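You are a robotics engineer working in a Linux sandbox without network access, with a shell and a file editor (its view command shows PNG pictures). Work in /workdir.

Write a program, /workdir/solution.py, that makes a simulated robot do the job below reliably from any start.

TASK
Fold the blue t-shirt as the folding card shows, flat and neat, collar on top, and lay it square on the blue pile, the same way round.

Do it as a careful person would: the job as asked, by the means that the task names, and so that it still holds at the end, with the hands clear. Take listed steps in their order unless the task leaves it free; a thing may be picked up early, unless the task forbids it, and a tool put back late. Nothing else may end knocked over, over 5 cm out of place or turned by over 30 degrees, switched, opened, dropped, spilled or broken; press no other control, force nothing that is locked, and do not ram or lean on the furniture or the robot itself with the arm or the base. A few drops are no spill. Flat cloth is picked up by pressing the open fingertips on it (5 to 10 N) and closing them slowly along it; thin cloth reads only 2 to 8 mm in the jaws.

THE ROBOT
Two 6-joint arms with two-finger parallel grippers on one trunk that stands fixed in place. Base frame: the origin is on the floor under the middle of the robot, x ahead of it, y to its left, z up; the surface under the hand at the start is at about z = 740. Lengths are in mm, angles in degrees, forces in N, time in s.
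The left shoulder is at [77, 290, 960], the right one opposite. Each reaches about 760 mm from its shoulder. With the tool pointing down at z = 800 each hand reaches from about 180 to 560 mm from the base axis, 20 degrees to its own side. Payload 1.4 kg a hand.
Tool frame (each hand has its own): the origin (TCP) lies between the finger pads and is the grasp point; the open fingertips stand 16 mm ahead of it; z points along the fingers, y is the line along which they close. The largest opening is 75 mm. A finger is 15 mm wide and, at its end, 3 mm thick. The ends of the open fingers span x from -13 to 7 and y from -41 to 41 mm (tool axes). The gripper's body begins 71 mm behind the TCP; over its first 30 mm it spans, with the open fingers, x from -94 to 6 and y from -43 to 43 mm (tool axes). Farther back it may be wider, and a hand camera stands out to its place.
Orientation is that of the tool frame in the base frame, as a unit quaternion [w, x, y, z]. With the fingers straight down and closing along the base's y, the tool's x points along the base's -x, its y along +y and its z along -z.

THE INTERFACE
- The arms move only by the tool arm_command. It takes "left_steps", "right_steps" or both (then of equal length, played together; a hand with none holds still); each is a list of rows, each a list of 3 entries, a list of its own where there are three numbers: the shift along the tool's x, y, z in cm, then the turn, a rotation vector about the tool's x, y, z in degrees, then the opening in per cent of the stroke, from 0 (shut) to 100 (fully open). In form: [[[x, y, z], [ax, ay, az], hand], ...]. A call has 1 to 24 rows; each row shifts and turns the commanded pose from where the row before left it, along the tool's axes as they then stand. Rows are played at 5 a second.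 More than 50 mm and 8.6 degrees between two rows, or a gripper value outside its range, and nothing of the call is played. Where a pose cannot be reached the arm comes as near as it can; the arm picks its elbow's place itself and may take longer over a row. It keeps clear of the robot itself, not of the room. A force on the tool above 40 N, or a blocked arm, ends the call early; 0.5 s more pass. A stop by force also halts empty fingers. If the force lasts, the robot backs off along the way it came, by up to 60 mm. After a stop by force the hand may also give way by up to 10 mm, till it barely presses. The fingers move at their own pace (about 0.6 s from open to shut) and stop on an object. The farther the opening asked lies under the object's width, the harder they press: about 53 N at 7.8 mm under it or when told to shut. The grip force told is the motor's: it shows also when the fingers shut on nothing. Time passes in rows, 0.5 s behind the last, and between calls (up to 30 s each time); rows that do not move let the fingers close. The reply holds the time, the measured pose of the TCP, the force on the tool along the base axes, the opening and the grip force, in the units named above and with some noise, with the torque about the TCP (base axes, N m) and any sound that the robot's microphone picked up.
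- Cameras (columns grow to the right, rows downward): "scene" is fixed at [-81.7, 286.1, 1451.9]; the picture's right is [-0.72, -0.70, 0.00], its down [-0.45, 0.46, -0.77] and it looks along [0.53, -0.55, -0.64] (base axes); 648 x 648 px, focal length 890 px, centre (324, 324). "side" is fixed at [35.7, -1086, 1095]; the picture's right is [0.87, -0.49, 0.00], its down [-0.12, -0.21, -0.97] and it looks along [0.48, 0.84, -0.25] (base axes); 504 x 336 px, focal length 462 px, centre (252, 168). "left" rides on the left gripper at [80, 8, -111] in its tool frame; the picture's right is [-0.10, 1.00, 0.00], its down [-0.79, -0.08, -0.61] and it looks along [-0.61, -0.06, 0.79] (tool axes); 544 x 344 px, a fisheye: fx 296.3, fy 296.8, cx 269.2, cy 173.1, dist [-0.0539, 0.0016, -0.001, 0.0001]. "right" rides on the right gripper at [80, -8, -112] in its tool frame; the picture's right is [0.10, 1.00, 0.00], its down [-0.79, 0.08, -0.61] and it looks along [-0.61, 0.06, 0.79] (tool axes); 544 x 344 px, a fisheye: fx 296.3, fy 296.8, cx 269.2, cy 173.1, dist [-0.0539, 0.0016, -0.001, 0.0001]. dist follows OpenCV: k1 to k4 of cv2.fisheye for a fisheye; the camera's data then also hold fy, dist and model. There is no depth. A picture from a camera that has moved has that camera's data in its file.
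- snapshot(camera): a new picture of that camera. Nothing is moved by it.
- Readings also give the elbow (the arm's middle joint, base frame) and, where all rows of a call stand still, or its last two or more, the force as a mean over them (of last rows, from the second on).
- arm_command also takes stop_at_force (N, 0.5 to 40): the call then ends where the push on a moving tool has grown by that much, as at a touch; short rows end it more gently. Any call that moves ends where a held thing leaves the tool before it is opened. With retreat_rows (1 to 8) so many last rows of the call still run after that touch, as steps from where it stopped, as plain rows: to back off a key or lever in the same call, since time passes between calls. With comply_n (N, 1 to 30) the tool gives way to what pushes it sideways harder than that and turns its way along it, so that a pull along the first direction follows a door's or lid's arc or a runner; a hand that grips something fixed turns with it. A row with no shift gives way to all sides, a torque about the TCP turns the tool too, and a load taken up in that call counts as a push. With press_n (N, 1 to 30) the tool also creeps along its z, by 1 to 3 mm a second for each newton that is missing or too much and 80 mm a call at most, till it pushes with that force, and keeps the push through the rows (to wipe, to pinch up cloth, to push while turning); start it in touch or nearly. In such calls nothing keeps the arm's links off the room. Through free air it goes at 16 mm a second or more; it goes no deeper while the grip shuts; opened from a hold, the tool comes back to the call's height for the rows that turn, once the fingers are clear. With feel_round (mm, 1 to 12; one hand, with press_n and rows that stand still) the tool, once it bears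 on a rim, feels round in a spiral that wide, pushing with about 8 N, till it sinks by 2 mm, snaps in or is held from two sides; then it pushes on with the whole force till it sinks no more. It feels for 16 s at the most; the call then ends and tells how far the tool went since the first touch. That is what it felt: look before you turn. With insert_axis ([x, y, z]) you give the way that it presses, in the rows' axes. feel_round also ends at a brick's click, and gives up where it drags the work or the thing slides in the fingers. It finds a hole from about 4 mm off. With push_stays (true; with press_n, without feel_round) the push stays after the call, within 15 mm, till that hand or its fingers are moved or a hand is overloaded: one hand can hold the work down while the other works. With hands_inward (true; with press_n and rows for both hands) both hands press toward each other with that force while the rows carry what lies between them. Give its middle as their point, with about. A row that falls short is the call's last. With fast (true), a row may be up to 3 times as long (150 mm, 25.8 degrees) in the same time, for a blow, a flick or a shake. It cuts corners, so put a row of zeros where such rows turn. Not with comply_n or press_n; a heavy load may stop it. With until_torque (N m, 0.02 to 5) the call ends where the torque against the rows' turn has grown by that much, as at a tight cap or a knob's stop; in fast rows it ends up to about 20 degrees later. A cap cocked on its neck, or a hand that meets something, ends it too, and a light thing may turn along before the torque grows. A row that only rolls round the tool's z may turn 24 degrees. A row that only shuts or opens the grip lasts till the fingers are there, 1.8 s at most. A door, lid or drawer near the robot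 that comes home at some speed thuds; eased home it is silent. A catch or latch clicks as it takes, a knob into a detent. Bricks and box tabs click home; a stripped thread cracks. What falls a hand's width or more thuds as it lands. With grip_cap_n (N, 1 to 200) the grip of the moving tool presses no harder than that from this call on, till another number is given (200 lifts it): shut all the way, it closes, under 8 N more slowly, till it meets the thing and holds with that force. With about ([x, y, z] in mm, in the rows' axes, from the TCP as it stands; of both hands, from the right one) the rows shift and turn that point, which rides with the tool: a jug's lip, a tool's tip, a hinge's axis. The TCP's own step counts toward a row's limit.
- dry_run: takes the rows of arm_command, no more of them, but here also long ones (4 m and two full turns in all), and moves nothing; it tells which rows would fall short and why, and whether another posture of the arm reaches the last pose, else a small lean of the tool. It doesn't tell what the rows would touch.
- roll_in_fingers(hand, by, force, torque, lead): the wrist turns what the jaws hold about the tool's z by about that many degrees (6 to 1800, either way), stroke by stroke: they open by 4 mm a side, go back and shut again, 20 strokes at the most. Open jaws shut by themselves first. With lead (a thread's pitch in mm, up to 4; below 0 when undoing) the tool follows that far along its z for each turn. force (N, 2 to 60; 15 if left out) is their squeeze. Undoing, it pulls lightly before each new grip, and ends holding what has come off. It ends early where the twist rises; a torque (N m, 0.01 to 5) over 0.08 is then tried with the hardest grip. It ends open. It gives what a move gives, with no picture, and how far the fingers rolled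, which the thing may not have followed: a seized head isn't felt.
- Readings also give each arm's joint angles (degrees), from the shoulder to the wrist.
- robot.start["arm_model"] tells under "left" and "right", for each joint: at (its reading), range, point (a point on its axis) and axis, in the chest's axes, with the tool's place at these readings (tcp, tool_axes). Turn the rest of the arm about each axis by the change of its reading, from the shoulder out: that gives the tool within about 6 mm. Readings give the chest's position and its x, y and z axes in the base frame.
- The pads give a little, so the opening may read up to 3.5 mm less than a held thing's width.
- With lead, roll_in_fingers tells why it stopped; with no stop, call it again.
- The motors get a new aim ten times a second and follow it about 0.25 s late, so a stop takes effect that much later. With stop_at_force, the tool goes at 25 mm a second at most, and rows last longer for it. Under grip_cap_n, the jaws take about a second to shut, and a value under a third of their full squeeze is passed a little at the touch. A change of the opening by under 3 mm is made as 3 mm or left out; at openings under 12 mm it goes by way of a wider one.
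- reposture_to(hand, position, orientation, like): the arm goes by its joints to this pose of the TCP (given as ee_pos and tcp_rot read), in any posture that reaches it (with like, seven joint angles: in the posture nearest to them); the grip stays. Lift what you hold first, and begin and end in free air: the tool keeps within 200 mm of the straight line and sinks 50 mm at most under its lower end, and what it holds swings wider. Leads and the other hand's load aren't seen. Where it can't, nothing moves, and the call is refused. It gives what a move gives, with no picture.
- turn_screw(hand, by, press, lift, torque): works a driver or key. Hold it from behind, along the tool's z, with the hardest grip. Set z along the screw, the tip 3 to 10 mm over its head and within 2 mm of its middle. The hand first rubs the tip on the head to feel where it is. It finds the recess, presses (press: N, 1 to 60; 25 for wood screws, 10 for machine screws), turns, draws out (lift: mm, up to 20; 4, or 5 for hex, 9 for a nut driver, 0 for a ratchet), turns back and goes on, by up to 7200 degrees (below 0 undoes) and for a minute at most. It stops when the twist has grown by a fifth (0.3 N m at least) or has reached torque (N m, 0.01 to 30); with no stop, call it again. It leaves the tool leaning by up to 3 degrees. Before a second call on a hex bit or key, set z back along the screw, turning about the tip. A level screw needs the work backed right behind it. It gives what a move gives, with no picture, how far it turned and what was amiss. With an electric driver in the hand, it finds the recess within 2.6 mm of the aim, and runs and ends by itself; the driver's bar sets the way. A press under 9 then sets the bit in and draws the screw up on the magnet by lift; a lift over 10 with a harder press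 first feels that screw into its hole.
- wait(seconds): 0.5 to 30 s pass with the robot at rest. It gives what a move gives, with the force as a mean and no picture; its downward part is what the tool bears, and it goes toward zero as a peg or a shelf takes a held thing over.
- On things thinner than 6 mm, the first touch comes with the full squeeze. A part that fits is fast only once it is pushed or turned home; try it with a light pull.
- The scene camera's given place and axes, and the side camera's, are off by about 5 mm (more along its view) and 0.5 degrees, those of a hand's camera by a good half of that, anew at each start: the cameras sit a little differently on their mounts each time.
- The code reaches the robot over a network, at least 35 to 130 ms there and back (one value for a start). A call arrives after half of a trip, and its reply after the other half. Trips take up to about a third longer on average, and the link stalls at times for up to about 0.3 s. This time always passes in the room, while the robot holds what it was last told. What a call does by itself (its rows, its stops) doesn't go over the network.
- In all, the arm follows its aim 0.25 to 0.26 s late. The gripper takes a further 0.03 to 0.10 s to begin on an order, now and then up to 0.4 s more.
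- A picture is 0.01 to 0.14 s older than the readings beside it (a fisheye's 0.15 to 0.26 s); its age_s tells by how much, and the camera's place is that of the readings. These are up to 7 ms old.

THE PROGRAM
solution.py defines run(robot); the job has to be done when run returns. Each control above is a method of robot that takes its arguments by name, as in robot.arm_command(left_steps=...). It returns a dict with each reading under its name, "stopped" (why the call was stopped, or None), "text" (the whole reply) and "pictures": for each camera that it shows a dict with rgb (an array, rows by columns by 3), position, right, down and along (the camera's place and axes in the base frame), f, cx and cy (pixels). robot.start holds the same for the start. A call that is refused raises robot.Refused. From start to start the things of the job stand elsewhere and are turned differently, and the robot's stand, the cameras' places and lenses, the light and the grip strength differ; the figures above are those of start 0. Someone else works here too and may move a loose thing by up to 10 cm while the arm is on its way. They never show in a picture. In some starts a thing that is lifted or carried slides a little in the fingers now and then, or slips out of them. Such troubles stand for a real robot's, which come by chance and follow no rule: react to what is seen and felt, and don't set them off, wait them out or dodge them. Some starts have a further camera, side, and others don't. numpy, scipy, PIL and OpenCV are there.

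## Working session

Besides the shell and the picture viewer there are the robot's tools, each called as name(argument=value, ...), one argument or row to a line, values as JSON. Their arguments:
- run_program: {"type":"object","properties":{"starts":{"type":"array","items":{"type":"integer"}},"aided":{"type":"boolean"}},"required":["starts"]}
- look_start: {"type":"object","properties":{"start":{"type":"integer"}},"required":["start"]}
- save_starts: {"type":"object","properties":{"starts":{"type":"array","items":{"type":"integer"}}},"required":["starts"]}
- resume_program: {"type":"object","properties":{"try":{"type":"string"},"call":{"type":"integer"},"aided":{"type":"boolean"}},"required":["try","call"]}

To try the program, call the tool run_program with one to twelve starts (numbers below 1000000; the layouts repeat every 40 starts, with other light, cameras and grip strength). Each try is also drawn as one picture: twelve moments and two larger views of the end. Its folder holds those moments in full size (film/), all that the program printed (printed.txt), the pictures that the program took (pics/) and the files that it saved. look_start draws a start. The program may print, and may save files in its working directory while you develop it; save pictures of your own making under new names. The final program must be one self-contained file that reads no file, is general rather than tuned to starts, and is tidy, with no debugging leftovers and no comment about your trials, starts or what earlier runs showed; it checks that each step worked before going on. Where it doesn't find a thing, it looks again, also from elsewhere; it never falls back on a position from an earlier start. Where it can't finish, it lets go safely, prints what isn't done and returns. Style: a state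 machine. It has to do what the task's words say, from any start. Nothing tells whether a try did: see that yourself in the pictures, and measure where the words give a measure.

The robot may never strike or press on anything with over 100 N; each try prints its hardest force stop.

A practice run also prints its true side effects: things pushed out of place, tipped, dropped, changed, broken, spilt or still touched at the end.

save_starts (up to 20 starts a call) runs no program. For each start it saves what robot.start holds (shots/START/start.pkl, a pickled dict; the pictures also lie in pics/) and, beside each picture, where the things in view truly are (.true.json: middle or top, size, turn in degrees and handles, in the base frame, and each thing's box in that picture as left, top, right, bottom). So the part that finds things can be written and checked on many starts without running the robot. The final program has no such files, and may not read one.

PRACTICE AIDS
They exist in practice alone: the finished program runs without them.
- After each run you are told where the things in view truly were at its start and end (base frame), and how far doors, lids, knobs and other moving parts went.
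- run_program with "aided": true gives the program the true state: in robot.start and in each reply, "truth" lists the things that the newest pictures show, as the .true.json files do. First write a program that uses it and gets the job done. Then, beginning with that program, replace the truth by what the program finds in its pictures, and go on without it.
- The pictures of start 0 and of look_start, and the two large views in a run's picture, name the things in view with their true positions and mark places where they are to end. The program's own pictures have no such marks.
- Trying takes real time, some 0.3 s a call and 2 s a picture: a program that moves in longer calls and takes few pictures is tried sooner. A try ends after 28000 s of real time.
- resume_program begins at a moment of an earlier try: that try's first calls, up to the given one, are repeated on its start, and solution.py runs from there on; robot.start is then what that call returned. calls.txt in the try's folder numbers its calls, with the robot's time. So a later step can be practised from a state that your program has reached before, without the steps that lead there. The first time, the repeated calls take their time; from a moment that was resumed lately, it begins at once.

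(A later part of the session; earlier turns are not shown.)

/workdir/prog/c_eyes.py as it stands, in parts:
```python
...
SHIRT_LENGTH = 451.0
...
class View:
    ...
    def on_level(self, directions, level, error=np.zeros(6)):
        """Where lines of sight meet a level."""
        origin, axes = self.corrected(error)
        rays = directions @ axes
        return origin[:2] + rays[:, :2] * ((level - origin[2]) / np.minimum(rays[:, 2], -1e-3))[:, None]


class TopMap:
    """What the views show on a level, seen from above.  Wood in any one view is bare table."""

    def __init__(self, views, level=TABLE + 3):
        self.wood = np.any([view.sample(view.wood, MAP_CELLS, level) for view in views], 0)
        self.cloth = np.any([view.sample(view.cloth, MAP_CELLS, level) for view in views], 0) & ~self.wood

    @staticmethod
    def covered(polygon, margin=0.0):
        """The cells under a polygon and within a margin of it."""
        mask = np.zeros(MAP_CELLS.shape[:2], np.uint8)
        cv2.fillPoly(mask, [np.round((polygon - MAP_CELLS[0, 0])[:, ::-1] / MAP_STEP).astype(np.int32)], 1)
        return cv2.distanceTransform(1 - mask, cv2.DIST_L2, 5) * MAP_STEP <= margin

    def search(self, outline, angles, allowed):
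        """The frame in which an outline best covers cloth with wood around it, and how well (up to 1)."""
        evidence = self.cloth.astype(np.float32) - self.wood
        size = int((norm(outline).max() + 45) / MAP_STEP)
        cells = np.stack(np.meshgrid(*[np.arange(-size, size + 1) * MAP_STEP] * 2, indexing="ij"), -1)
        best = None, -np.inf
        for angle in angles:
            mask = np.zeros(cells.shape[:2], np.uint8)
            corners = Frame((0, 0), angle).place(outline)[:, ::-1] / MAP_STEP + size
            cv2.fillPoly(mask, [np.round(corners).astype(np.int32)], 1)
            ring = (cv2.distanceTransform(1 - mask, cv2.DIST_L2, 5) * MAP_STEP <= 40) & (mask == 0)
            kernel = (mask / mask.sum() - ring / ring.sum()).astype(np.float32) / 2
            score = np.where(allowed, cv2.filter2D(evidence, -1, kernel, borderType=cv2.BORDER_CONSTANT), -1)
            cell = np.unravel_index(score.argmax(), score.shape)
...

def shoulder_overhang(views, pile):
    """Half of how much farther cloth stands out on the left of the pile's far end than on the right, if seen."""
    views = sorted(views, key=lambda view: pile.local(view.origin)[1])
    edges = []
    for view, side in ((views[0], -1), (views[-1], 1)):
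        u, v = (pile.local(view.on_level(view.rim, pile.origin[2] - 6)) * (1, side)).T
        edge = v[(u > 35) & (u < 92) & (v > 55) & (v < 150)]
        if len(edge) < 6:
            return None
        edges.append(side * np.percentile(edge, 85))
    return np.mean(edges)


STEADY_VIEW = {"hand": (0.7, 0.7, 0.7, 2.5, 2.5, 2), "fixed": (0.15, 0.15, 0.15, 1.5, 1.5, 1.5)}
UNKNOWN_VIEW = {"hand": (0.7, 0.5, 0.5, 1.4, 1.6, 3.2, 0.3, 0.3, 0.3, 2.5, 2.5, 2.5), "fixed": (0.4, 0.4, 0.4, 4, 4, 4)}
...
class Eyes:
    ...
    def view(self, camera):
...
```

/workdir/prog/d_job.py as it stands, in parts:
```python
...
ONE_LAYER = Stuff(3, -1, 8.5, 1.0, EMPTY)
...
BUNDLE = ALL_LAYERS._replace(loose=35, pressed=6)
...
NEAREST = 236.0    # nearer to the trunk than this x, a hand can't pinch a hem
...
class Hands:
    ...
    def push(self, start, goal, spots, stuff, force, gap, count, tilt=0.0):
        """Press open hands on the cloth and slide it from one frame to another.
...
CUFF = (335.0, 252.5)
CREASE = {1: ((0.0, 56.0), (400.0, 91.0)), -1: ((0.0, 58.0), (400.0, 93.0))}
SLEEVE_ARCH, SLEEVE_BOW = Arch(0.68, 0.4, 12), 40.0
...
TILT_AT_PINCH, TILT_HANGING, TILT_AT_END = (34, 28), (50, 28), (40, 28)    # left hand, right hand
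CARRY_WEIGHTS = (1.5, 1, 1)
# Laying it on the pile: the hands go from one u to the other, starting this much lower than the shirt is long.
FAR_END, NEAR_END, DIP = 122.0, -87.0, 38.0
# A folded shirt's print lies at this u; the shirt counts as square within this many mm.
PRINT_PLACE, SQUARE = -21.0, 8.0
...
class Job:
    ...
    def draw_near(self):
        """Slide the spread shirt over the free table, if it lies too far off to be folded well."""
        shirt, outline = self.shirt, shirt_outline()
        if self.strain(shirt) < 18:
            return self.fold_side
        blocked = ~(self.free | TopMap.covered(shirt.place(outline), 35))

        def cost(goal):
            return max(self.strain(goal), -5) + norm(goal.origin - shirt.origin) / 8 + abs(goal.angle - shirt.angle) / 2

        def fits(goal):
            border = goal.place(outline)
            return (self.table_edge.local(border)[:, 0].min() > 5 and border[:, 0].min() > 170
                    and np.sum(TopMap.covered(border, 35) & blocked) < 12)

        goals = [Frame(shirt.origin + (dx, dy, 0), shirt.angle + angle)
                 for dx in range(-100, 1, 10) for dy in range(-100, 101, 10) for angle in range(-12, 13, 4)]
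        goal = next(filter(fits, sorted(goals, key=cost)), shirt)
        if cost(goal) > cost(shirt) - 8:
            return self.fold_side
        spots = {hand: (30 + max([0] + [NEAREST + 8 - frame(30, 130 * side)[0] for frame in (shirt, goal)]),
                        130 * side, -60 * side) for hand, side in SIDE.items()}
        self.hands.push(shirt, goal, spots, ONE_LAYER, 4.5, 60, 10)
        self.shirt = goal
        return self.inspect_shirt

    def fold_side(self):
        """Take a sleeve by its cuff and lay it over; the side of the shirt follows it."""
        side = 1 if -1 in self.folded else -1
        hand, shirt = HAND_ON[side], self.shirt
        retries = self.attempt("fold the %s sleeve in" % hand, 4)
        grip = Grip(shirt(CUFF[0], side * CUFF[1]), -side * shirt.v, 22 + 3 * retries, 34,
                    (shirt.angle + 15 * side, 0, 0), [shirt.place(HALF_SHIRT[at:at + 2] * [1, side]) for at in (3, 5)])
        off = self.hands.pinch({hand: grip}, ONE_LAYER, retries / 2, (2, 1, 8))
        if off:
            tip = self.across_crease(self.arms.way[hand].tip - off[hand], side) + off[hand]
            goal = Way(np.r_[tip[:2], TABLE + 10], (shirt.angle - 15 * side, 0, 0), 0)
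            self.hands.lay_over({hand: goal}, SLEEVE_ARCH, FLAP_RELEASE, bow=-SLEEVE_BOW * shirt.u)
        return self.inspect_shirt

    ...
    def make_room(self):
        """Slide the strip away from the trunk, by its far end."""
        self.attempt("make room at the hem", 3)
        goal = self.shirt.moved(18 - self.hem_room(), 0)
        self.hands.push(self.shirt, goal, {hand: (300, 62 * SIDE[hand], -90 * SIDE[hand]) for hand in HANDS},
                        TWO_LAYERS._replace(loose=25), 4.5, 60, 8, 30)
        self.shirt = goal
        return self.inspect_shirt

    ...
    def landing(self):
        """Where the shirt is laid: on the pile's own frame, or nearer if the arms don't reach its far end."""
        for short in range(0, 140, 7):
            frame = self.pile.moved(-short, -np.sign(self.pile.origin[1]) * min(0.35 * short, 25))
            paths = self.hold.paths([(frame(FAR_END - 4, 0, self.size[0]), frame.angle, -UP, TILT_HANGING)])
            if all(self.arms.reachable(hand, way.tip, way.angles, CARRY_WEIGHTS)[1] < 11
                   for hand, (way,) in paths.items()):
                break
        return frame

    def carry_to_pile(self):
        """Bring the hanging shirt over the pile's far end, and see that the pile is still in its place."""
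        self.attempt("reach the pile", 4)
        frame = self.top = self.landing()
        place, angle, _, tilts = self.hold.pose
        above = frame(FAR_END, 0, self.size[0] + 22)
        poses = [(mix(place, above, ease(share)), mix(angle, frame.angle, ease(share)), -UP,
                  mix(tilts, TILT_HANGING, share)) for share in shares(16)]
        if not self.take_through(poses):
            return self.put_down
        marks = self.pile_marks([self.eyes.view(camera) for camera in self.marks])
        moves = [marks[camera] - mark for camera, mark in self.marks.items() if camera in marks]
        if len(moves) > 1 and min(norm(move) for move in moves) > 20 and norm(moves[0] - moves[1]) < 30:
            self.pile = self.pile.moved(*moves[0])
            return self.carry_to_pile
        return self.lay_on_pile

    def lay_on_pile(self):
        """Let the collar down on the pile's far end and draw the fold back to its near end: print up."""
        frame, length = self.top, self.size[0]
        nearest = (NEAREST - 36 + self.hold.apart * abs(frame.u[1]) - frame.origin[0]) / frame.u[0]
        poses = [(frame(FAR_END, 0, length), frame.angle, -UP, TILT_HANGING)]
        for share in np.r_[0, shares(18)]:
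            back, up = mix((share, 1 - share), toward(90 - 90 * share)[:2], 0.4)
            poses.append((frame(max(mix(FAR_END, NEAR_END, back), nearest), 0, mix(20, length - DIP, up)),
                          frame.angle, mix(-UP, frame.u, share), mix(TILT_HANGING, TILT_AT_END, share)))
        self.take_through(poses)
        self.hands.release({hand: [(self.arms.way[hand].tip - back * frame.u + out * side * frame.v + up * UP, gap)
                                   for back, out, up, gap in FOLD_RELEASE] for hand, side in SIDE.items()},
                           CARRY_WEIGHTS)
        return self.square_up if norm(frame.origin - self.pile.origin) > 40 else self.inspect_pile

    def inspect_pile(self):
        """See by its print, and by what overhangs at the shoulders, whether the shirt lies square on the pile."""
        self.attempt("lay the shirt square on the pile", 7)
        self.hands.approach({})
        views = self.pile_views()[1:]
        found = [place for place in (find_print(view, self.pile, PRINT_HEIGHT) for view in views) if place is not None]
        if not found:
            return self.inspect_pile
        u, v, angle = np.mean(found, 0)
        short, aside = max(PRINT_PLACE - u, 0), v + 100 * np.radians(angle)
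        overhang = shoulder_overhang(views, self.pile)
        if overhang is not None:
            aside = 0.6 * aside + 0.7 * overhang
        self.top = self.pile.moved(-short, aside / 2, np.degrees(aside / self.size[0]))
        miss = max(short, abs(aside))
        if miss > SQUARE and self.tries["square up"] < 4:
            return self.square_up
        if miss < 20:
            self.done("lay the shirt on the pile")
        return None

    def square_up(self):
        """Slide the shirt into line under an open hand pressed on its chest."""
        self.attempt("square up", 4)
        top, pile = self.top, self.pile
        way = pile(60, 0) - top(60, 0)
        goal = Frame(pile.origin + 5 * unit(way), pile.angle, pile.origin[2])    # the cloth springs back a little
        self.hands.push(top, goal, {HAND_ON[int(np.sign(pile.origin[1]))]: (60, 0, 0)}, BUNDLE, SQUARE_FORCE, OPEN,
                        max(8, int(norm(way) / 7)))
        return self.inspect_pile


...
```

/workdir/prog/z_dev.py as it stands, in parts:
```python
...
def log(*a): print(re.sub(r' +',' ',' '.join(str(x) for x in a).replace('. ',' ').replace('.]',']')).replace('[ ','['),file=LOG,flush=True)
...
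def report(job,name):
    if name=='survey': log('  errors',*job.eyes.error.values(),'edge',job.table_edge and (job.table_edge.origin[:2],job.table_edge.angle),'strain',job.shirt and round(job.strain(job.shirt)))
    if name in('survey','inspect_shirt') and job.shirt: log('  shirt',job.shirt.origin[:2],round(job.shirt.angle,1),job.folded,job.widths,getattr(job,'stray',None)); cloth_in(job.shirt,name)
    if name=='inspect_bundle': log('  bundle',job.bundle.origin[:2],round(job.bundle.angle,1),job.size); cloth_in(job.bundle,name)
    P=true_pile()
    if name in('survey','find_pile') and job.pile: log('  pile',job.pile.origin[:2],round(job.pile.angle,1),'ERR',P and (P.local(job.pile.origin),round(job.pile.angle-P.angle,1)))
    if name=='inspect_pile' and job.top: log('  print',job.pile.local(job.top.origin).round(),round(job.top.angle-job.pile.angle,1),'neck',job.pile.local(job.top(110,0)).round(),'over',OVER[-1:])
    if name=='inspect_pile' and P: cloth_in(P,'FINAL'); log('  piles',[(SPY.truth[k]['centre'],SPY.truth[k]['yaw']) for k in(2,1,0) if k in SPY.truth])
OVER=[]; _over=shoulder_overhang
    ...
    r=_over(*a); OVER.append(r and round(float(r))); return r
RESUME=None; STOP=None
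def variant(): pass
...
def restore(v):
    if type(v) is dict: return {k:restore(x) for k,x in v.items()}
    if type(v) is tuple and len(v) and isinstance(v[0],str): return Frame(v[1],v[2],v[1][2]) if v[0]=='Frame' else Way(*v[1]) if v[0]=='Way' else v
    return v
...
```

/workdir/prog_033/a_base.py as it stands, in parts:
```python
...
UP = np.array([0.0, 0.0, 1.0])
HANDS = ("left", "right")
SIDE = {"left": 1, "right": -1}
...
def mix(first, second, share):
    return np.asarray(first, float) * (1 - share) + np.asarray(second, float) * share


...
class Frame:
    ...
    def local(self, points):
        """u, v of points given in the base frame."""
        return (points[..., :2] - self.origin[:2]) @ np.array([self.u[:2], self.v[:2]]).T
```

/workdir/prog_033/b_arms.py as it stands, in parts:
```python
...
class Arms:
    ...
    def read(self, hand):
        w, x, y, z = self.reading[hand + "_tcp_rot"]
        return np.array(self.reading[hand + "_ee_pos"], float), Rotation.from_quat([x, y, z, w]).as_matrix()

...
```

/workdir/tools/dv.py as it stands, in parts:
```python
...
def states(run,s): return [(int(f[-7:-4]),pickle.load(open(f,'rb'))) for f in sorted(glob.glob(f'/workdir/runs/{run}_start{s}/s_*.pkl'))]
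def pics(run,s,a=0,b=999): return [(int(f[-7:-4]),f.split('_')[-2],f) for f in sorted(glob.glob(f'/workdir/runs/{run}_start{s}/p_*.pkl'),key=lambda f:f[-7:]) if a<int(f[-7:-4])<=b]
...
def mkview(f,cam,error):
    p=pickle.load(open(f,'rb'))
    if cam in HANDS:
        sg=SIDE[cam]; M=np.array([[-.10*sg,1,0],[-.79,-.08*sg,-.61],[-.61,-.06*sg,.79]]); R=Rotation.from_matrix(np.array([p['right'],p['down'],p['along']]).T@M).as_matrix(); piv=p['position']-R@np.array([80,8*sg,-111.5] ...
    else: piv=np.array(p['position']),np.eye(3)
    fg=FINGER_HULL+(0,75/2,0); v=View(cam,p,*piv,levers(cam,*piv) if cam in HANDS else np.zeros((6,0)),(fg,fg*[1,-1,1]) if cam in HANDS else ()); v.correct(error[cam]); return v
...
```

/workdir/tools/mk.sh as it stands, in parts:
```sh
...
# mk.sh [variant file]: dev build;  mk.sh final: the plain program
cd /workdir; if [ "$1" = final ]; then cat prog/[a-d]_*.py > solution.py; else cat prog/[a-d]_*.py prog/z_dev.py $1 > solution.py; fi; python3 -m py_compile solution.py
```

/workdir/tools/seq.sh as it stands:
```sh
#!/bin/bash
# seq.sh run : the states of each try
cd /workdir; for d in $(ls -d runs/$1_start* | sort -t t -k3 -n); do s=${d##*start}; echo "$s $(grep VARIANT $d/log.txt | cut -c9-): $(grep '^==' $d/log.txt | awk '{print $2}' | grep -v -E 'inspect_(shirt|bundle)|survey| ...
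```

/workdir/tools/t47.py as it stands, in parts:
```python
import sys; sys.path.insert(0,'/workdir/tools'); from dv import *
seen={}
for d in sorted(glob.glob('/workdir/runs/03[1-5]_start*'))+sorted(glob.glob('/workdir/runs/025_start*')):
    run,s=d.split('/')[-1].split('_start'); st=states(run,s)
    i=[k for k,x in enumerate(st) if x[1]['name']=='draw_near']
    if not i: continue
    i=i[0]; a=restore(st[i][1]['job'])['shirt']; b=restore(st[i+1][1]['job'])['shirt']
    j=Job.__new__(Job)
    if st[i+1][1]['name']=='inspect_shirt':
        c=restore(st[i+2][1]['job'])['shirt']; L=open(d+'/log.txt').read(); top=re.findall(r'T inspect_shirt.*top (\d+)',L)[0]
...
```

```bash
cd /workdir; python3 - <<'E'
p='prog/d_job.py'; s=open(p).read()
def rep(a,b):
    global s
    assert s.count(a)==1,(a,s.count(a)); s=s.replace(a,b)
rep("CREASE = {1: ((0.0, 56.0), (400.0, 91.0)), -1: ((0.0, 58.0), (400.0, 93.0))}","CREASE = {1: ((0.0, 60.0), (400.0, 91.0)), -1: ((0.0, 62.0), (400.0, 93.0))}")
a=s.index("        spots = {hand: (30 + max([0]"); b=s.index("        self.shirt = goal\n        return self.inspect_shirt\n\n    def fold_side")
s=s[:a]+'''        self.hands.push(shirt, goal, self.leading_spots(shirt, goal), ONE_LAYER, 4.5, 60, 10)
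'''+s[b:]
rep('''    def fold_side(self):''','''    @staticmethod
    def leading_spots(shirt, goal):
        """Where the hands press so as to pull the shirt, never push it: on its hem, or on the side that leads."""
        back, aside = shirt.local(goal(SHIRT_LENGTH / 2, 0)) - (SHIRT_LENGTH / 2, 0)
        lead = int(np.sign(aside)) if abs(aside) > 1.5 * abs(back) else 0
        spots = {}
        for hand, side in SIDE.items():
            v = 130 * (lead or side)
            u = 30 + max(0, NEAREST + 8 - min(shirt(30, v)[0], goal(30, v)[0]))
            spots[hand] = (325, 200 * side, 0) if side == lead else (u, v, -60 * side)
        return spots

    def fold_side(self):''')
rep("{hand: (300, 62 * SIDE[hand], -90 * SIDE[hand]) for hand in HANDS}","{hand: (345, 62 * SIDE[hand], -90 * SIDE[hand]) for hand in HANDS}")
# lay skew
rep("FAR_END, NEAR_END, DIP = 122.0, -87.0, 38.0","FAR_END, NEAR_END, DIP = np.array([122.0, 7.0]), np.array([-87.0, -3.0]), 38.0")
rep("the hands go from one u to the other","the hands go from one u, v to the other")
rep("frame(FAR_END - 4, 0, self.size[0])","frame(*FAR_END, self.size[0])")
rep("above = frame(FAR_END, 0, self.size[0] + 22)","above = frame(*FAR_END, self.size[0] + 22)")
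rep("poses = [(frame(FAR_END, 0, length), frame.angle","poses = [(frame(*FAR_END, length), frame.angle")
rep('''            poses.append((frame(max(mix(FAR_END, NEAR_END, back), nearest), 0, mix(20, length - DIP, up)),
                          frame.angle, mix(-UP, frame.u, share), mix(TILT_HANGING, TILT_AT_END, share)))
''','''            u, v = mix(FAR_END, NEAR_END, back)
            poses.append((frame(max(u, nearest), v, mix(20, length - DIP, up)), frame.angle,
                          mix(-UP, frame.u, share), mix(TILT_HANGING, TILT_AT_END, share)))
''')
rep('''        short, aside = max(PRINT_PLACE - u, 0), v + 100 * np.radians(angle)
        overhang = shoulder_overhang(views, self.pile)
        if overhang is not None:
            aside = 0.6 * aside + 0.7 * overhang
''','''        short, aside = max(PRINT_PLACE - u, 0), 0.7 * (v + 100 * np.radians(angle))
        left, right, near = overhangs(views, self.pile)
        if np.isfinite(left - right):
            aside = 0.65 * (left - right) + np.clip(aside / 2, -5, 5)
        if near > 8:
            short = (short + near - 4) / 2
''')
rep('''        way = pile(60, 0) - top(60, 0)
''','''        spot = 20 if pile.local(top.origin)[0] < -12 else 38
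        way = pile(spot, 0) - top(spot, 0)
''')
rep("(60, 0, 0)}, BUNDLE","(spot, 0, 0)}, BUNDLE")
open(p,'w').write(s)
p='prog/c_eyes.py'; s=open(p).read()
a=s.index('def shoulder_overhang'); b=s.index('STEADY_VIEW = {')
s=s[:a]+'''def overhangs(views, pile):
    """How far cloth stands out over the pile's left and right shoulder and its near end; nan where not seen."""
    views = sorted(views, key=lambda view: -pile.local(view.origin)[1])
    left, right = (pile.local(view.on_level(view.rim, pile.origin[2] - 6)) for view in (views[0], views[-1]))
    found = []
    for out, along, first, last, edge in ((left[:, 1], left[:, 0], 35, 92, 92), (-right[:, 1], right[:, 0], 35, 92, 92),
                                          (*(np.vstack([left, right]) * (-1, 1)).T, -40, 40, 117)):
        beyond = out[(along > first) & (along < last) & (abs(out - edge - 20) < 55)] - edge
        found.append(np.percentile(beyond, 80) if len(beyond) > 5 else np.nan)
    return found


'''+s[b:]
open(p,'w').write(s)
p='prog/z_dev.py'; s=open(p).read()
a=s.index('OVER=[]'); b=s.index('RESUME=None')
s=s[:a]+'''OVER=[]; _over=overhangs
def overhangs(*a):
    r=_over(*a); OVER.append(np.round(r)); return r
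'''+s[b:]
s=s.replace("OVER[-1:])","*OVER[-1:])")
open(p,'w').write(s)
E
cat > var/v36.py <<'E'
STOP='fold_hem tuck_in'
def variant(): log('VARIANT',0)
E
tools/mk.sh var/v36.py; cat > tools/t48.py <<'E'
import sys; sys.path.insert(0,'/workdir/tools'); from dv import *
run='035'
for s in (220,222,216,209,219,210):
    st=states(run,s)
    for i in [i for i,x in enumerate(st) if x[1]['name']=='inspect_pile']:
        n,d=st[i]; err=restore(d['eyes'])['error']; P=restore(d['job'])['pile']
        vs=[mkview(f,c,err) for _,c,f in pics(run,s,n,st[i+1][0] if i+1<len(st) else 999) if 'inspect_pile' in f and c in HANDS][:2]
        print(s,np.round(overhangs(vs,P)),end=' ')
    print()
E
python3 tools/t48.py
```

```text
220 [-3.  0. nan] 220 [-2. -1. nan] 220 [-2. -0. nan] 
222 [ 4. -1. 39.] 222 [ 7. -2. 34.] 222 [ 7. -2. 34.] 222 [ 7. -3. 34.] 
216 [ 9.  5. 26.] 216 [ 9.  2. 16.] 
209 [13. -2. 36.] 209 [ 2.  0. 12.] 209 [ 1. 12.  7.] 
219 [ 2. 18.  1.] 219 [3. 2. 2.] 219 [3. 4. 1.] 219 [12.  2.  2.] 
210 [-2. 31.  1.] 210 [-1. 19.  0.] 
```

run_program(
  starts=[273,313,353,255,295,335,266,306,271,241,278,250],
  aided=true,
)

```text
start 273: the program ran to its end; ended at 107 s after 60 calls; force stops 0; side effects: none; picture: runs/036_start273/film.png
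truly, at the start (base frame, mm): blue t-shirt middle [432.0, 162.0, 742.0], its own corners (two of the hem, then the upper outer ends) [[239.0, -48.0, 742.0], [172.0, 279.0, 742.0], [494.0, 432.0, 743.0], [595.0, -62.0, 743.0]], the middle of its top edge [631.0, 203.0, 742.0], 100% lying open; folded blue t-shirt middle [310.0, -328.0, 792.0], turned -84.0 degrees; folded blue t-shirt middle [323.0, -323.0, 771.0], turned -83.0 degrees; folded blue t-shirt middle [316.0, -320.0, 750.0], turned -85.0 degrees
truly, at the end (base frame, mm): blue t-shirt middle [465.0, 105.0, 747.0], its own corners (two of the hem, then the upper outer ends) [[249.0, 79.0, 747.0], [249.0, 164.0, 746.0], [584.0, 46.0, 753.0], [565.0, 177.0, 755.0]], the middle of its top edge [656.0, 111.0, 742.0], 47% lying open; folded blue t-shirt middle [310.0, -328.0, 792.0], turned -84.0 degrees; folded blue t-shirt middle [323.0, -323.0, 771.0], turned -83.0 degrees; folded blue t-shirt middle [316.0, -320.0, 750.0], turned -85.0 degrees; folding card middle [650.0, -437.0, 873.0], turned -78.0 degrees

start 313: the program ran to its end; ended at 113 s after 59 calls; force stops 0; side effects: none; picture: runs/036_start313/film.png
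truly, at the start (base frame, mm): blue t-shirt middle [432.0, 162.0, 742.0], its own corners (two of the hem, then the upper outer ends) [[239.0, -48.0, 742.0], [172.0, 279.0, 742.0], [494.0, 432.0, 743.0], [595.0, -62.0, 743.0]], the middle of its top edge [631.0, 203.0, 742.0], 100% lying open; folded blue t-shirt middle [310.0, -328.0, 792.0], turned -84.0 degrees; folded blue t-shirt middle [323.0, -323.0, 771.0], turned -83.0 degrees; folded blue t-shirt middle [316.0, -320.0, 750.0], turned -85.0 degrees
truly, at the end (base frame, mm): blue t-shirt middle [461.0, 98.0, 748.0], its own corners (two of the hem, then the upper outer ends) [[255.0, 36.0, 746.0], [251.0, 138.0, 746.0], [587.0, 33.0, 754.0], [572.0, 177.0, 752.0]], the middle of its top edge [648.0, 104.0, 742.0], 44% lying open; folded blue t-shirt middle [310.0, -328.0, 792.0], turned -84.0 degrees; folded blue t-shirt middle [323.0, -323.0, 771.0], turned -83.0 degrees; folded blue t-shirt middle [316.0, -320.0, 750.0], turned -85.0 degrees; folding card middle [632.0, -429.0, 873.0], turned -74.0 degrees

start 353: the program ran to its end; ended at 141 s after 70 calls; force stops 0; side effects: none; picture: runs/036_start353/film.png
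truly, at the start (base frame, mm): blue t-shirt middle [432.0, 162.0, 742.0], its own corners (two of the hem, then the upper outer ends) [[239.0, -48.0, 742.0], [172.0, 279.0, 742.0], [494.0, 432.0, 743.0], [595.0, -62.0, 743.0]], the middle of its top edge [631.0, 203.0, 742.0], 100% lying open; folded blue t-shirt middle [310.0, -328.0, 792.0], turned -84.0 degrees; folded blue t-shirt middle [323.0, -323.0, 771.0], turned -83.0 degrees; folded blue t-shirt middle [316.0, -320.0, 750.0], turned -85.0 degrees
truly, at the end (base frame, mm): blue t-shirt middle [455.0, 109.0, 747.0], its own corners (two of the hem, then the upper outer ends) [[249.0, 3.0, 748.0], [228.0, 128.0, 746.0], [584.0, 79.0, 758.0], [561.0, 165.0, 761.0]], the middle of its top edge [644.0, 156.0, 742.0], 51% lying open; folded blue t-shirt middle [310.0, -328.0, 792.0], turned -84.0 degrees; folded blue t-shirt middle [323.0, -323.0, 771.0], turned -83.0 degrees; folded blue t-shirt middle [316.0, -320.0, 750.0], turned -85.0 degrees; folding card middle [631.0, -427.0, 873.0], turned -74.0 degrees

start 255: the program ran to its end; ended at 87 s after 48 calls; force stops 0; side effects: none; picture: runs/036_start255/film.png
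truly, at the start (base frame, mm): blue t-shirt middle [462.0, 138.0, 742.0], its own corners (two of the hem, then the upper outer ends) [[215.0, -4.0, 742.0], [249.0, 327.0, 742.0], [602.0, 378.0, 743.0], [551.0, -125.0, 743.0]], the middle of its top edge [664.0, 118.0, 742.0], 100% lying open; folded blue t-shirt middle [327.0, -326.0, 792.0], turned -113.0 degrees; folded blue t-shirt middle [335.0, -331.0, 771.0], turned -112.0 degrees; folded blue t-shirt middle [331.0, -322.0, 750.0], turned -114.0 degrees
truly, at the end (base frame, mm): blue t-shirt middle [464.0, 97.0, 747.0], its own corners (two of the hem, then the upper outer ends) [[235.0, 119.0, 747.0], [257.0, 190.0, 746.0], [575.0, 10.0, 756.0], [598.0, 119.0, 756.0]], the middle of its top edge [657.0, 54.0, 742.0], 50% lying open; folded blue t-shirt middle [327.0, -326.0, 792.0], turned -113.0 degrees; folded blue t-shirt middle [335.0, -331.0, 771.0], turned -112.0 degrees; folded blue t-shirt middle [331.0, -322.0, 750.0], turned -114.0 degrees; folding card middle [652.0, -420.0, 873.0], turned -101.0 degrees

start 295: the program ran to its end; ended at 115 s after 60 calls; force stops 0; side effects: none; picture: runs/036_start295/film.png
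truly, at the start (base frame, mm): blue t-shirt middle [462.0, 138.0, 742.0], its own corners (two of the hem, then the upper outer ends) [[215.0, -4.0, 742.0], [249.0, 327.0, 742.0], [602.0, 378.0, 743.0], [551.0, -125.0, 743.0]], the middle of its top edge [664.0, 118.0, 742.0], 100% lying open; folded blue t-shirt middle [327.0, -326.0, 792.0], turned -113.0 degrees; folded blue t-shirt middle [335.0, -331.0, 771.0], turned -112.0 degrees; folded blue t-shirt middle [331.0, -322.0, 750.0], turned -114.0 degrees
truly, at the end (base frame, mm): blue t-shirt middle [469.0, 88.0, 747.0], its own corners (two of the hem, then the upper outer ends) [[249.0, 49.0, 757.0], [257.0, 189.0, 746.0], [569.0, 15.0, 755.0], [605.0, 127.0, 750.0]], the middle of its top edge [658.0, 46.0, 742.0], 50% lying open; folded blue t-shirt middle [327.0, -326.0, 792.0], turned -113.0 degrees; folded blue t-shirt middle [335.0, -331.0, 771.0], turned -112.0 degrees; folded blue t-shirt middle [331.0, -322.0, 750.0], turned -114.0 degrees; folding card middle [652.0, -420.0, 873.0], turned -101.0 degrees

start 335: the program ran to its end; ended at 109 s after 60 calls; force stops 0; side effects: none; picture: runs/036_start335/film.png
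truly, at the start (base frame, mm): blue t-shirt middle [462.0, 138.0, 742.0], its own corners (two of the hem, then the upper outer ends) [[215.0, -4.0, 742.0], [249.0, 327.0, 742.0], [602.0, 378.0, 743.0], [551.0, -125.0, 743.0]], the middle of its top edge [664.0, 118.0, 742.0], 100% lying open; folded blue t-shirt middle [327.0, -326.0, 792.0], turned -113.0 degrees; folded blue t-shirt middle [335.0, -331.0, 771.0], turned -112.0 degrees; folded blue t-shirt middle [331.0, -322.0, 750.0], turned -114.0 degrees
truly, at the end (base frame, mm): blue t-shirt middle [470.0, 95.0, 748.0], its own corners (two of the hem, then the upper outer ends) [[245.0, 81.0, 746.0], [277.0, 196.0, 757.0], [577.0, 7.0, 758.0], [600.0, 134.0, 753.0]], the middle of its top edge [657.0, 51.0, 742.0], 48% lying open; folded blue t-shirt middle [327.0, -326.0, 792.0], turned -113.0 degrees; folded blue t-shirt middle [335.0, -331.0, 771.0], turned -112.0 degrees; folded blue t-shirt middle [331.0, -322.0, 750.0], turned -114.0 degrees; folding card middle [652.0, -420.0, 873.0], turned -101.0 degrees

start 266: the program ran to its end; ended at 114 s after 60 calls; force stops 0; side effects: none; picture: runs/036_start266/film.png
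truly, at the start (base frame, mm): blue t-shirt middle [434.0, 135.0, 742.0], its own corners (two of the hem, then the upper outer ends) [[219.0, -52.0, 742.0], [188.0, 279.0, 742.0], [525.0, 397.0, 743.0], [572.0, -105.0, 743.0]], the middle of its top edge [636.0, 154.0, 742.0], 100% lying open; folded blue t-shirt middle [314.0, -304.0, 792.0], turned -86.0 degrees; folded blue t-shirt middle [327.0, -302.0, 771.0], turned -85.0 degrees; folded blue t-shirt middle [321.0, -299.0, 750.0], turned -88.0 degrees
truly, at the end (base frame, mm): blue t-shirt middle [478.0, 98.0, 748.0], its own corners (two of the hem, then the upper outer ends) [[282.0, 2.0, 756.0], [255.0, 133.0, 747.0], [603.0, 58.0, 755.0], [597.0, 160.0, 761.0]], the middle of its top edge [666.0, 126.0, 742.0], 47% lying open; folded blue t-shirt middle [314.0, -304.0, 792.0], turned -86.0 degrees; folded blue t-shirt middle [327.0, -302.0, 771.0], turned -85.0 degrees; folded blue t-shirt middle [321.0, -299.0, 750.0], turned -88.0 degrees; folding card middle [597.0, -450.0, 873.0], turned -91.0 degrees

start 306: the program ran to its end; ended at 94 s after 48 calls; force stops 0; side effects: none; picture: runs/036_start306/film.png
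truly, at the start (base frame, mm): blue t-shirt middle [434.0, 135.0, 742.0], its own corners (two of the hem, then the upper outer ends) [[219.0, -52.0, 742.0], [188.0, 279.0, 742.0], [525.0, 397.0, 743.0], [572.0, -105.0, 743.0]], the middle of its top edge [636.0, 154.0, 742.0], 100% lying open; folded blue t-shirt middle [314.0, -304.0, 792.0], turned -86.0 degrees; folded blue t-shirt middle [327.0, -302.0, 771.0], turned -85.0 degrees; folded blue t-shirt middle [321.0, -299.0, 750.0], turned -88.0 degrees
truly, at the end (base frame, mm): blue t-shirt middle [458.0, 103.0, 747.0], its own corners (two of the hem, then the upper outer ends) [[254.0, -18.0, 746.0], [231.0, 125.0, 746.0], [594.0, 73.0, 752.0], [563.0, 171.0, 755.0]], the middle of its top edge [650.0, 151.0, 742.0], 52% lying open; folded blue t-shirt middle [314.0, -304.0, 792.0], turned -86.0 degrees; folded blue t-shirt middle [327.0, -302.0, 771.0], turned -85.0 degrees; folded blue t-shirt middle [321.0, -299.0, 750.0], turned -88.0 degrees; folding card middle [597.0, -450.0, 873.0], turned -91.0 degrees

start 271: the program ran to its end; ended at 94 s after 48 calls; force stops 0; side effects: none; picture: runs/036_start271/film.png
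truly, at the start (base frame, mm): blue t-shirt middle [536.0, 123.0, 742.0], its own corners (two of the hem, then the upper outer ends) [[308.0, -48.0, 742.0], [302.0, 285.0, 742.0], [646.0, 377.0, 743.0], [656.0, -127.0, 743.0]], the middle of its top edge [739.0, 127.0, 742.0], 100% lying open; folded blue t-shirt middle [438.0, -313.0, 792.0], turned -60.0 degrees; folded blue t-shirt middle [447.0, -314.0, 771.0], turned -59.0 degrees; folded blue t-shirt middle [439.0, -312.0, 750.0], turned -62.0 degrees
truly, at the end (base frame, mm): blue t-shirt middle [499.0, 39.0, 748.0], its own corners (two of the hem, then the upper outer ends) [[281.0, -21.0, 746.0], [280.0, 101.0, 754.0], [618.0, -16.0, 755.0], [632.0, 93.0, 749.0]], the middle of its top edge [696.0, 40.0, 742.0], 48% lying open; folded blue t-shirt middle [438.0, -313.0, 792.0], turned -60.0 degrees; folded blue t-shirt middle [447.0, -314.0, 771.0], turned -59.0 degrees; folded blue t-shirt middle [439.0, -312.0, 750.0], turned -62.0 degrees

start 241: the program ran to its end; ended at 98 s after 48 calls; force stops 0; side effects: none; picture: runs/036_start241/film.png
truly, at the start (base frame, mm): blue t-shirt middle [561.0, 158.0, 742.0], its own corners (two of the hem, then the upper outer ends) [[331.0, -10.0, 742.0], [328.0, 322.0, 742.0], [674.0, 411.0, 743.0], [678.0, -93.0, 743.0]], the middle of its top edge [764.0, 160.0, 742.0], 100% lying open; folded blue t-shirt middle [428.0, -342.0, 792.0], turned -94.0 degrees; folded blue t-shirt middle [438.0, -346.0, 771.0], turned -92.0 degrees; folded blue t-shirt middle [432.0, -342.0, 750.0], turned -95.0 degrees
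truly, at the end (base frame, mm): blue t-shirt middle [550.0, 26.0, 747.0], its own corners (two of the hem, then the upper outer ends) [[314.0, 16.0, 747.0], [357.0, 142.0, 756.0], [661.0, -65.0, 754.0], [679.0, 55.0, 754.0]], the middle of its top edge [741.0, -19.0, 742.0], 51% lying open; folded blue t-shirt middle [408.0, -351.0, 792.0], turned -92.0 degrees; folded blue t-shirt middle [433.0, -347.0, 771.0], turned -89.0 degrees; folded blue t-shirt middle [424.0, -347.0, 750.0], turned -94.0 degrees

start 278: the program ran to its end; ended at 96 s after 50 calls; force stops 0; side effects: none; picture: runs/036_start278/film.png
truly, at the start (base frame, mm): blue t-shirt middle [416.0, 92.0, 742.0], its own corners (two of the hem, then the upper outer ends) [[196.0, -90.0, 742.0], [174.0, 243.0, 742.0], [514.0, 352.0, 743.0], [548.0, -152.0, 743.0]], the middle of its top edge [618.0, 106.0, 742.0], 100% lying open; folded blue t-shirt middle [302.0, -366.0, 792.0], turned -83.0 degrees; folded blue t-shirt middle [314.0, -361.0, 771.0], turned -82.0 degrees; folded blue t-shirt middle [307.0, -358.0, 750.0], turned -85.0 degrees
truly, at the end (base frame, mm): blue t-shirt middle [484.0, 115.0, 748.0], its own corners (two of the hem, then the upper outer ends) [[287.0, 18.0, 752.0], [267.0, 152.0, 746.0], [612.0, 73.0, 754.0], [606.0, 160.0, 757.0]], the middle of its top edge [669.0, 146.0, 742.0], 48% lying open; folded blue t-shirt middle [302.0, -366.0, 792.0], turned -83.0 degrees; folded blue t-shirt middle [314.0, -361.0, 771.0], turned -82.0 degrees; folded blue t-shirt middle [307.0, -358.0, 750.0], turned -85.0 degrees; folding card middle [675.0, -441.0, 873.0], turned -92.0 degrees

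start 250: the program ran to its end; ended at 96 s after 49 calls; force stops 0; side effects: none; picture: runs/036_start250/film.png
truly, at the start (base frame, mm): blue t-shirt middle [427.0, -73.0, 742.0], its own corners (two of the hem, then the upper outer ends) [[230.0, -279.0, 742.0], [169.0, 48.0, 742.0], [493.0, 196.0, 743.0], [586.0, -300.0, 743.0]], the middle of its top edge [626.0, -36.0, 742.0], 100% lying open; folded blue t-shirt middle [341.0, -436.0, 792.0], turned -83.0 degrees; folded blue t-shirt middle [354.0, -431.0, 771.0], turned -82.0 degrees; folded blue t-shirt middle [347.0, -428.0, 750.0], turned -84.0 degrees
truly, at the end (base frame, mm): blue t-shirt middle [461.0, -75.0, 748.0], its own corners (two of the hem, then the upper outer ends) [[262.0, -162.0, 751.0], [243.0, -44.0, 756.0], [578.0, -143.0, 761.0], [578.0, 11.0, 748.0]], the middle of its top edge [650.0, -49.0, 742.0], 44% lying open; folded blue t-shirt middle [341.0, -436.0, 792.0], turned -83.0 degrees; folded blue t-shirt middle [354.0, -431.0, 771.0], turned -82.0 degrees; folded blue t-shirt middle [347.0, -428.0, 750.0], turned -84.0 degrees; grey tote middle [596.0, 550.0, 777.0], turned 0.0 degrees
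```

```bash
cd /workdir; sed -i "s#sorted(glob.glob('/workdir/runs/03\[1-5\]_start\*'))+sorted(glob.glob('/workdir/runs/025_start\*'))#sorted(glob.glob(f'/workdir/runs/{sys.argv[1]}_start*'))#" tools/t47.py; python3 tools/t47.py 036 | sort -n; tools/seq.sh 036; sed -n 1,22p runs/036_start241/log.txt | cut -c1-210; python3 tools/rv.py v/s36.png 036 "273 313 353 255 295 335/266 306 271 241 278 250" inspect_shirt:-1
```

```text
1 036 [333. 159.] 1 strain 148 goal [-62. -99.] -8 15 got [-21. -63.] -17 79 top 17 
15 036 [234. 170.] -6 strain 59 goal [-26. -43.] -4 -5 got [-32. -39.] -4 -8 top 7 
15 036 [235. 161.] -5 strain 57 goal [ -9. -11.] -12 -5 got [-21. -12.] -7 5 top 8 
15 036 [235. 167.] -5 strain 58 goal [-35. -54.] 0 -5 got [ -8. -13.] -8 10 top 8 
26 036 [202. 116.] 6 strain 37 goal [-15. -49.] 0 -6 got [-12. -41.] -1 -3 top 22 
26 036 [203. 112.] 6 strain 37 goal [-15. -49.] 0 -6 got [-15. -50.] -1 -8 top 8 
31 036 [294. 121.] 1 strain 94 goal [-52. -79.] 0 4 got [-55. -81.] 0 0 top 8 
33 036 [209. 118.] 12 strain 61 goal [-28. -35.] -8 -5 got [-33. -36.] -8 -10 top 8 
33 036 [211. 122.] 11 strain 65 goal [-37. -33.] -8 -9 got [-43. -35.] -8 -14 top 8 
33 036 [212. 120.] 11 strain 63 goal [-33. -14.] -12 -9 got [-30. -11.] -12 -6 top 8 
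241 0: sidex2   [0!] 
250 0: sidex2 make_room   [0!] 
255 0: sidex2   [0!] 
266 0: sidex2 make_room   [0!] 
271 0: sidex2   [0!] 
273 0: sidex2 make_room   [0!] 
278 0: sidex2 make_room   [0!] 
295 0: sidex2 make_room   [0!] 
306 0: sidex2   [0!] 
313 0: sidex2 make_room   [0!] 
335 0: sidex2 make_room   [0!] 
353 0: sidex2 make_roomx2   [0!] 
VARIANT 0
== survey call 0 t0 real0
 #1 travel t2 | r [260 -135 969] A[0 0 0] e[1 1 0] r[0 0 0] F[4 3 1] g74.9 | l [260 135 969] A[0 0 0] e[-3 1 -1] r[0 -0 -0] F[-0 0 -2] g74.9 
 search [316 140] 0 0.85
 #5 travel t10 | r [420 -140 909] A[90 22 0] e[-1 -3 -3] r[-0 -1 0] F[-5 -1 -0] g74.9 | l [420 380 909] A[-88 22 0] e[-1 0 -2] r[0 -0 -0] F[-4 -2 -1] g74.9 
 #6 side_views t11 | r [420 -140 909] A[90 22 0] e[-2 -2 -3] r[1 -1 0] F[-5 -1 -2] g74.9 | l [420 380 909] A[-88 22 0] e[-2 -1 -2] r[-1 -0 -0] F[-4 -1 -2] g74.9 
 search [440 -340] -5 0.77
 errors [2 0.8 -0.1 0.1 -2.1 -1.2 -0.2 -0.6 -0.1 1.2 6.1 -6.2] [1 -0.7 0.2 -3.1 -0.6 3.1 -0.1 0 0 4.9 1.6 -1.9] [0.7 -0.5 0.4 6.8 -7.7 0.6] edge (array([246.2, 4.3]), 1.0) strain 148
 shirt [333.2 159.4] 1.2 () {} None
 T survey own [[-6, -169, 3], [-2, 163, 3], [346, 245, 4], [340, -259, 4]] neck [431, -8, 3] corners [[-6, -169], [340, -259], [346, 245], [-2, 163]] top 9
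 pile [433.6 -338.8] -4.5 ERR (array([5.3, 3.6]), -0.5)
== draw_near call 8 t11 real70
 #9 travel t24 | r [662 -34 812] A[5 44 3] e[3 2 5] r[0 0 1] F[-7 -3 1] g60.2 | l [366 30 812] A[-60 16 2] e[-6 3 -3] r[0 -2 -1] F[3 -2 -0] g60.2 
 #10 push t26 | r [662 -34 747] A[4 43 4] e[4 4 8] r[-0 1 1] F[-0 0 1] g60.2 | l [366 30 747] A[-60 15 0] e[-2 0 -0] r[1 -0 -0] F[-0 0 1] g60.2 
 #11 bear t28 | r [662 -34 738] A[4 43 4] e[8 4 15] r[-0 2 1] F[-7 -4 6] g59.8 | l [366 30 738] A[-60 15 0] e[-2 -1 3] r[1 0 -0] F[-3 2 5] g60.2 
 #12 bear t31 | r [662 -34 738] A[4 43 4] e[10 5 16] r[-0 3 1] F[-3 -1 3] g60.2 | l [366 30 738] A[-60 15 0] e[-2 -1 3] r[1 0 -0] F[-1 2 6] g60.2 
 #13 push t36 | r [572 -178 738] A[-6 12 -0] e[12 -5 9] r[-0 3 -1] F[2 2 5] g60.2 | l [288 -73 738] A[-67 0 0] e[-8 -13 5] r[1 2 -2] F[-2 6 1] g60.2 
 #14 push t36 | r [572 -178 738] A[-6 12 -0] e[-2 -7 9] r[0 1 -1] F[8 2 3] g60.2 | l [288 -73 738] A[-67 0 0] e[-6 -9 3] r[1 2 -2] F[2 -6 3] g59.8 
 #15 let_go t38 | r [572 -178 808] A[-6 15 0] e[-10 0 -2] r[1 0 -1] F[5 2 -0] g60.2 | l [288 -73 808] A[-67 2 0] e[5 10 1] r[1 0 0] F[-0 -1 -0] g60.2 
== inspect_shirt call 15 t38 real257
 #16 travel t42 | r [293 -99 939] A[0 0 0] e[1 -0 -1] r[-0 0 -0] F[4 2 1] g73.0 | l [293 171 939] A[0 0 0] e[-0 1 1] r[0 -0 1] F[3 -2 -0] g73.9 
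 search [312 96] -16 0.93
```

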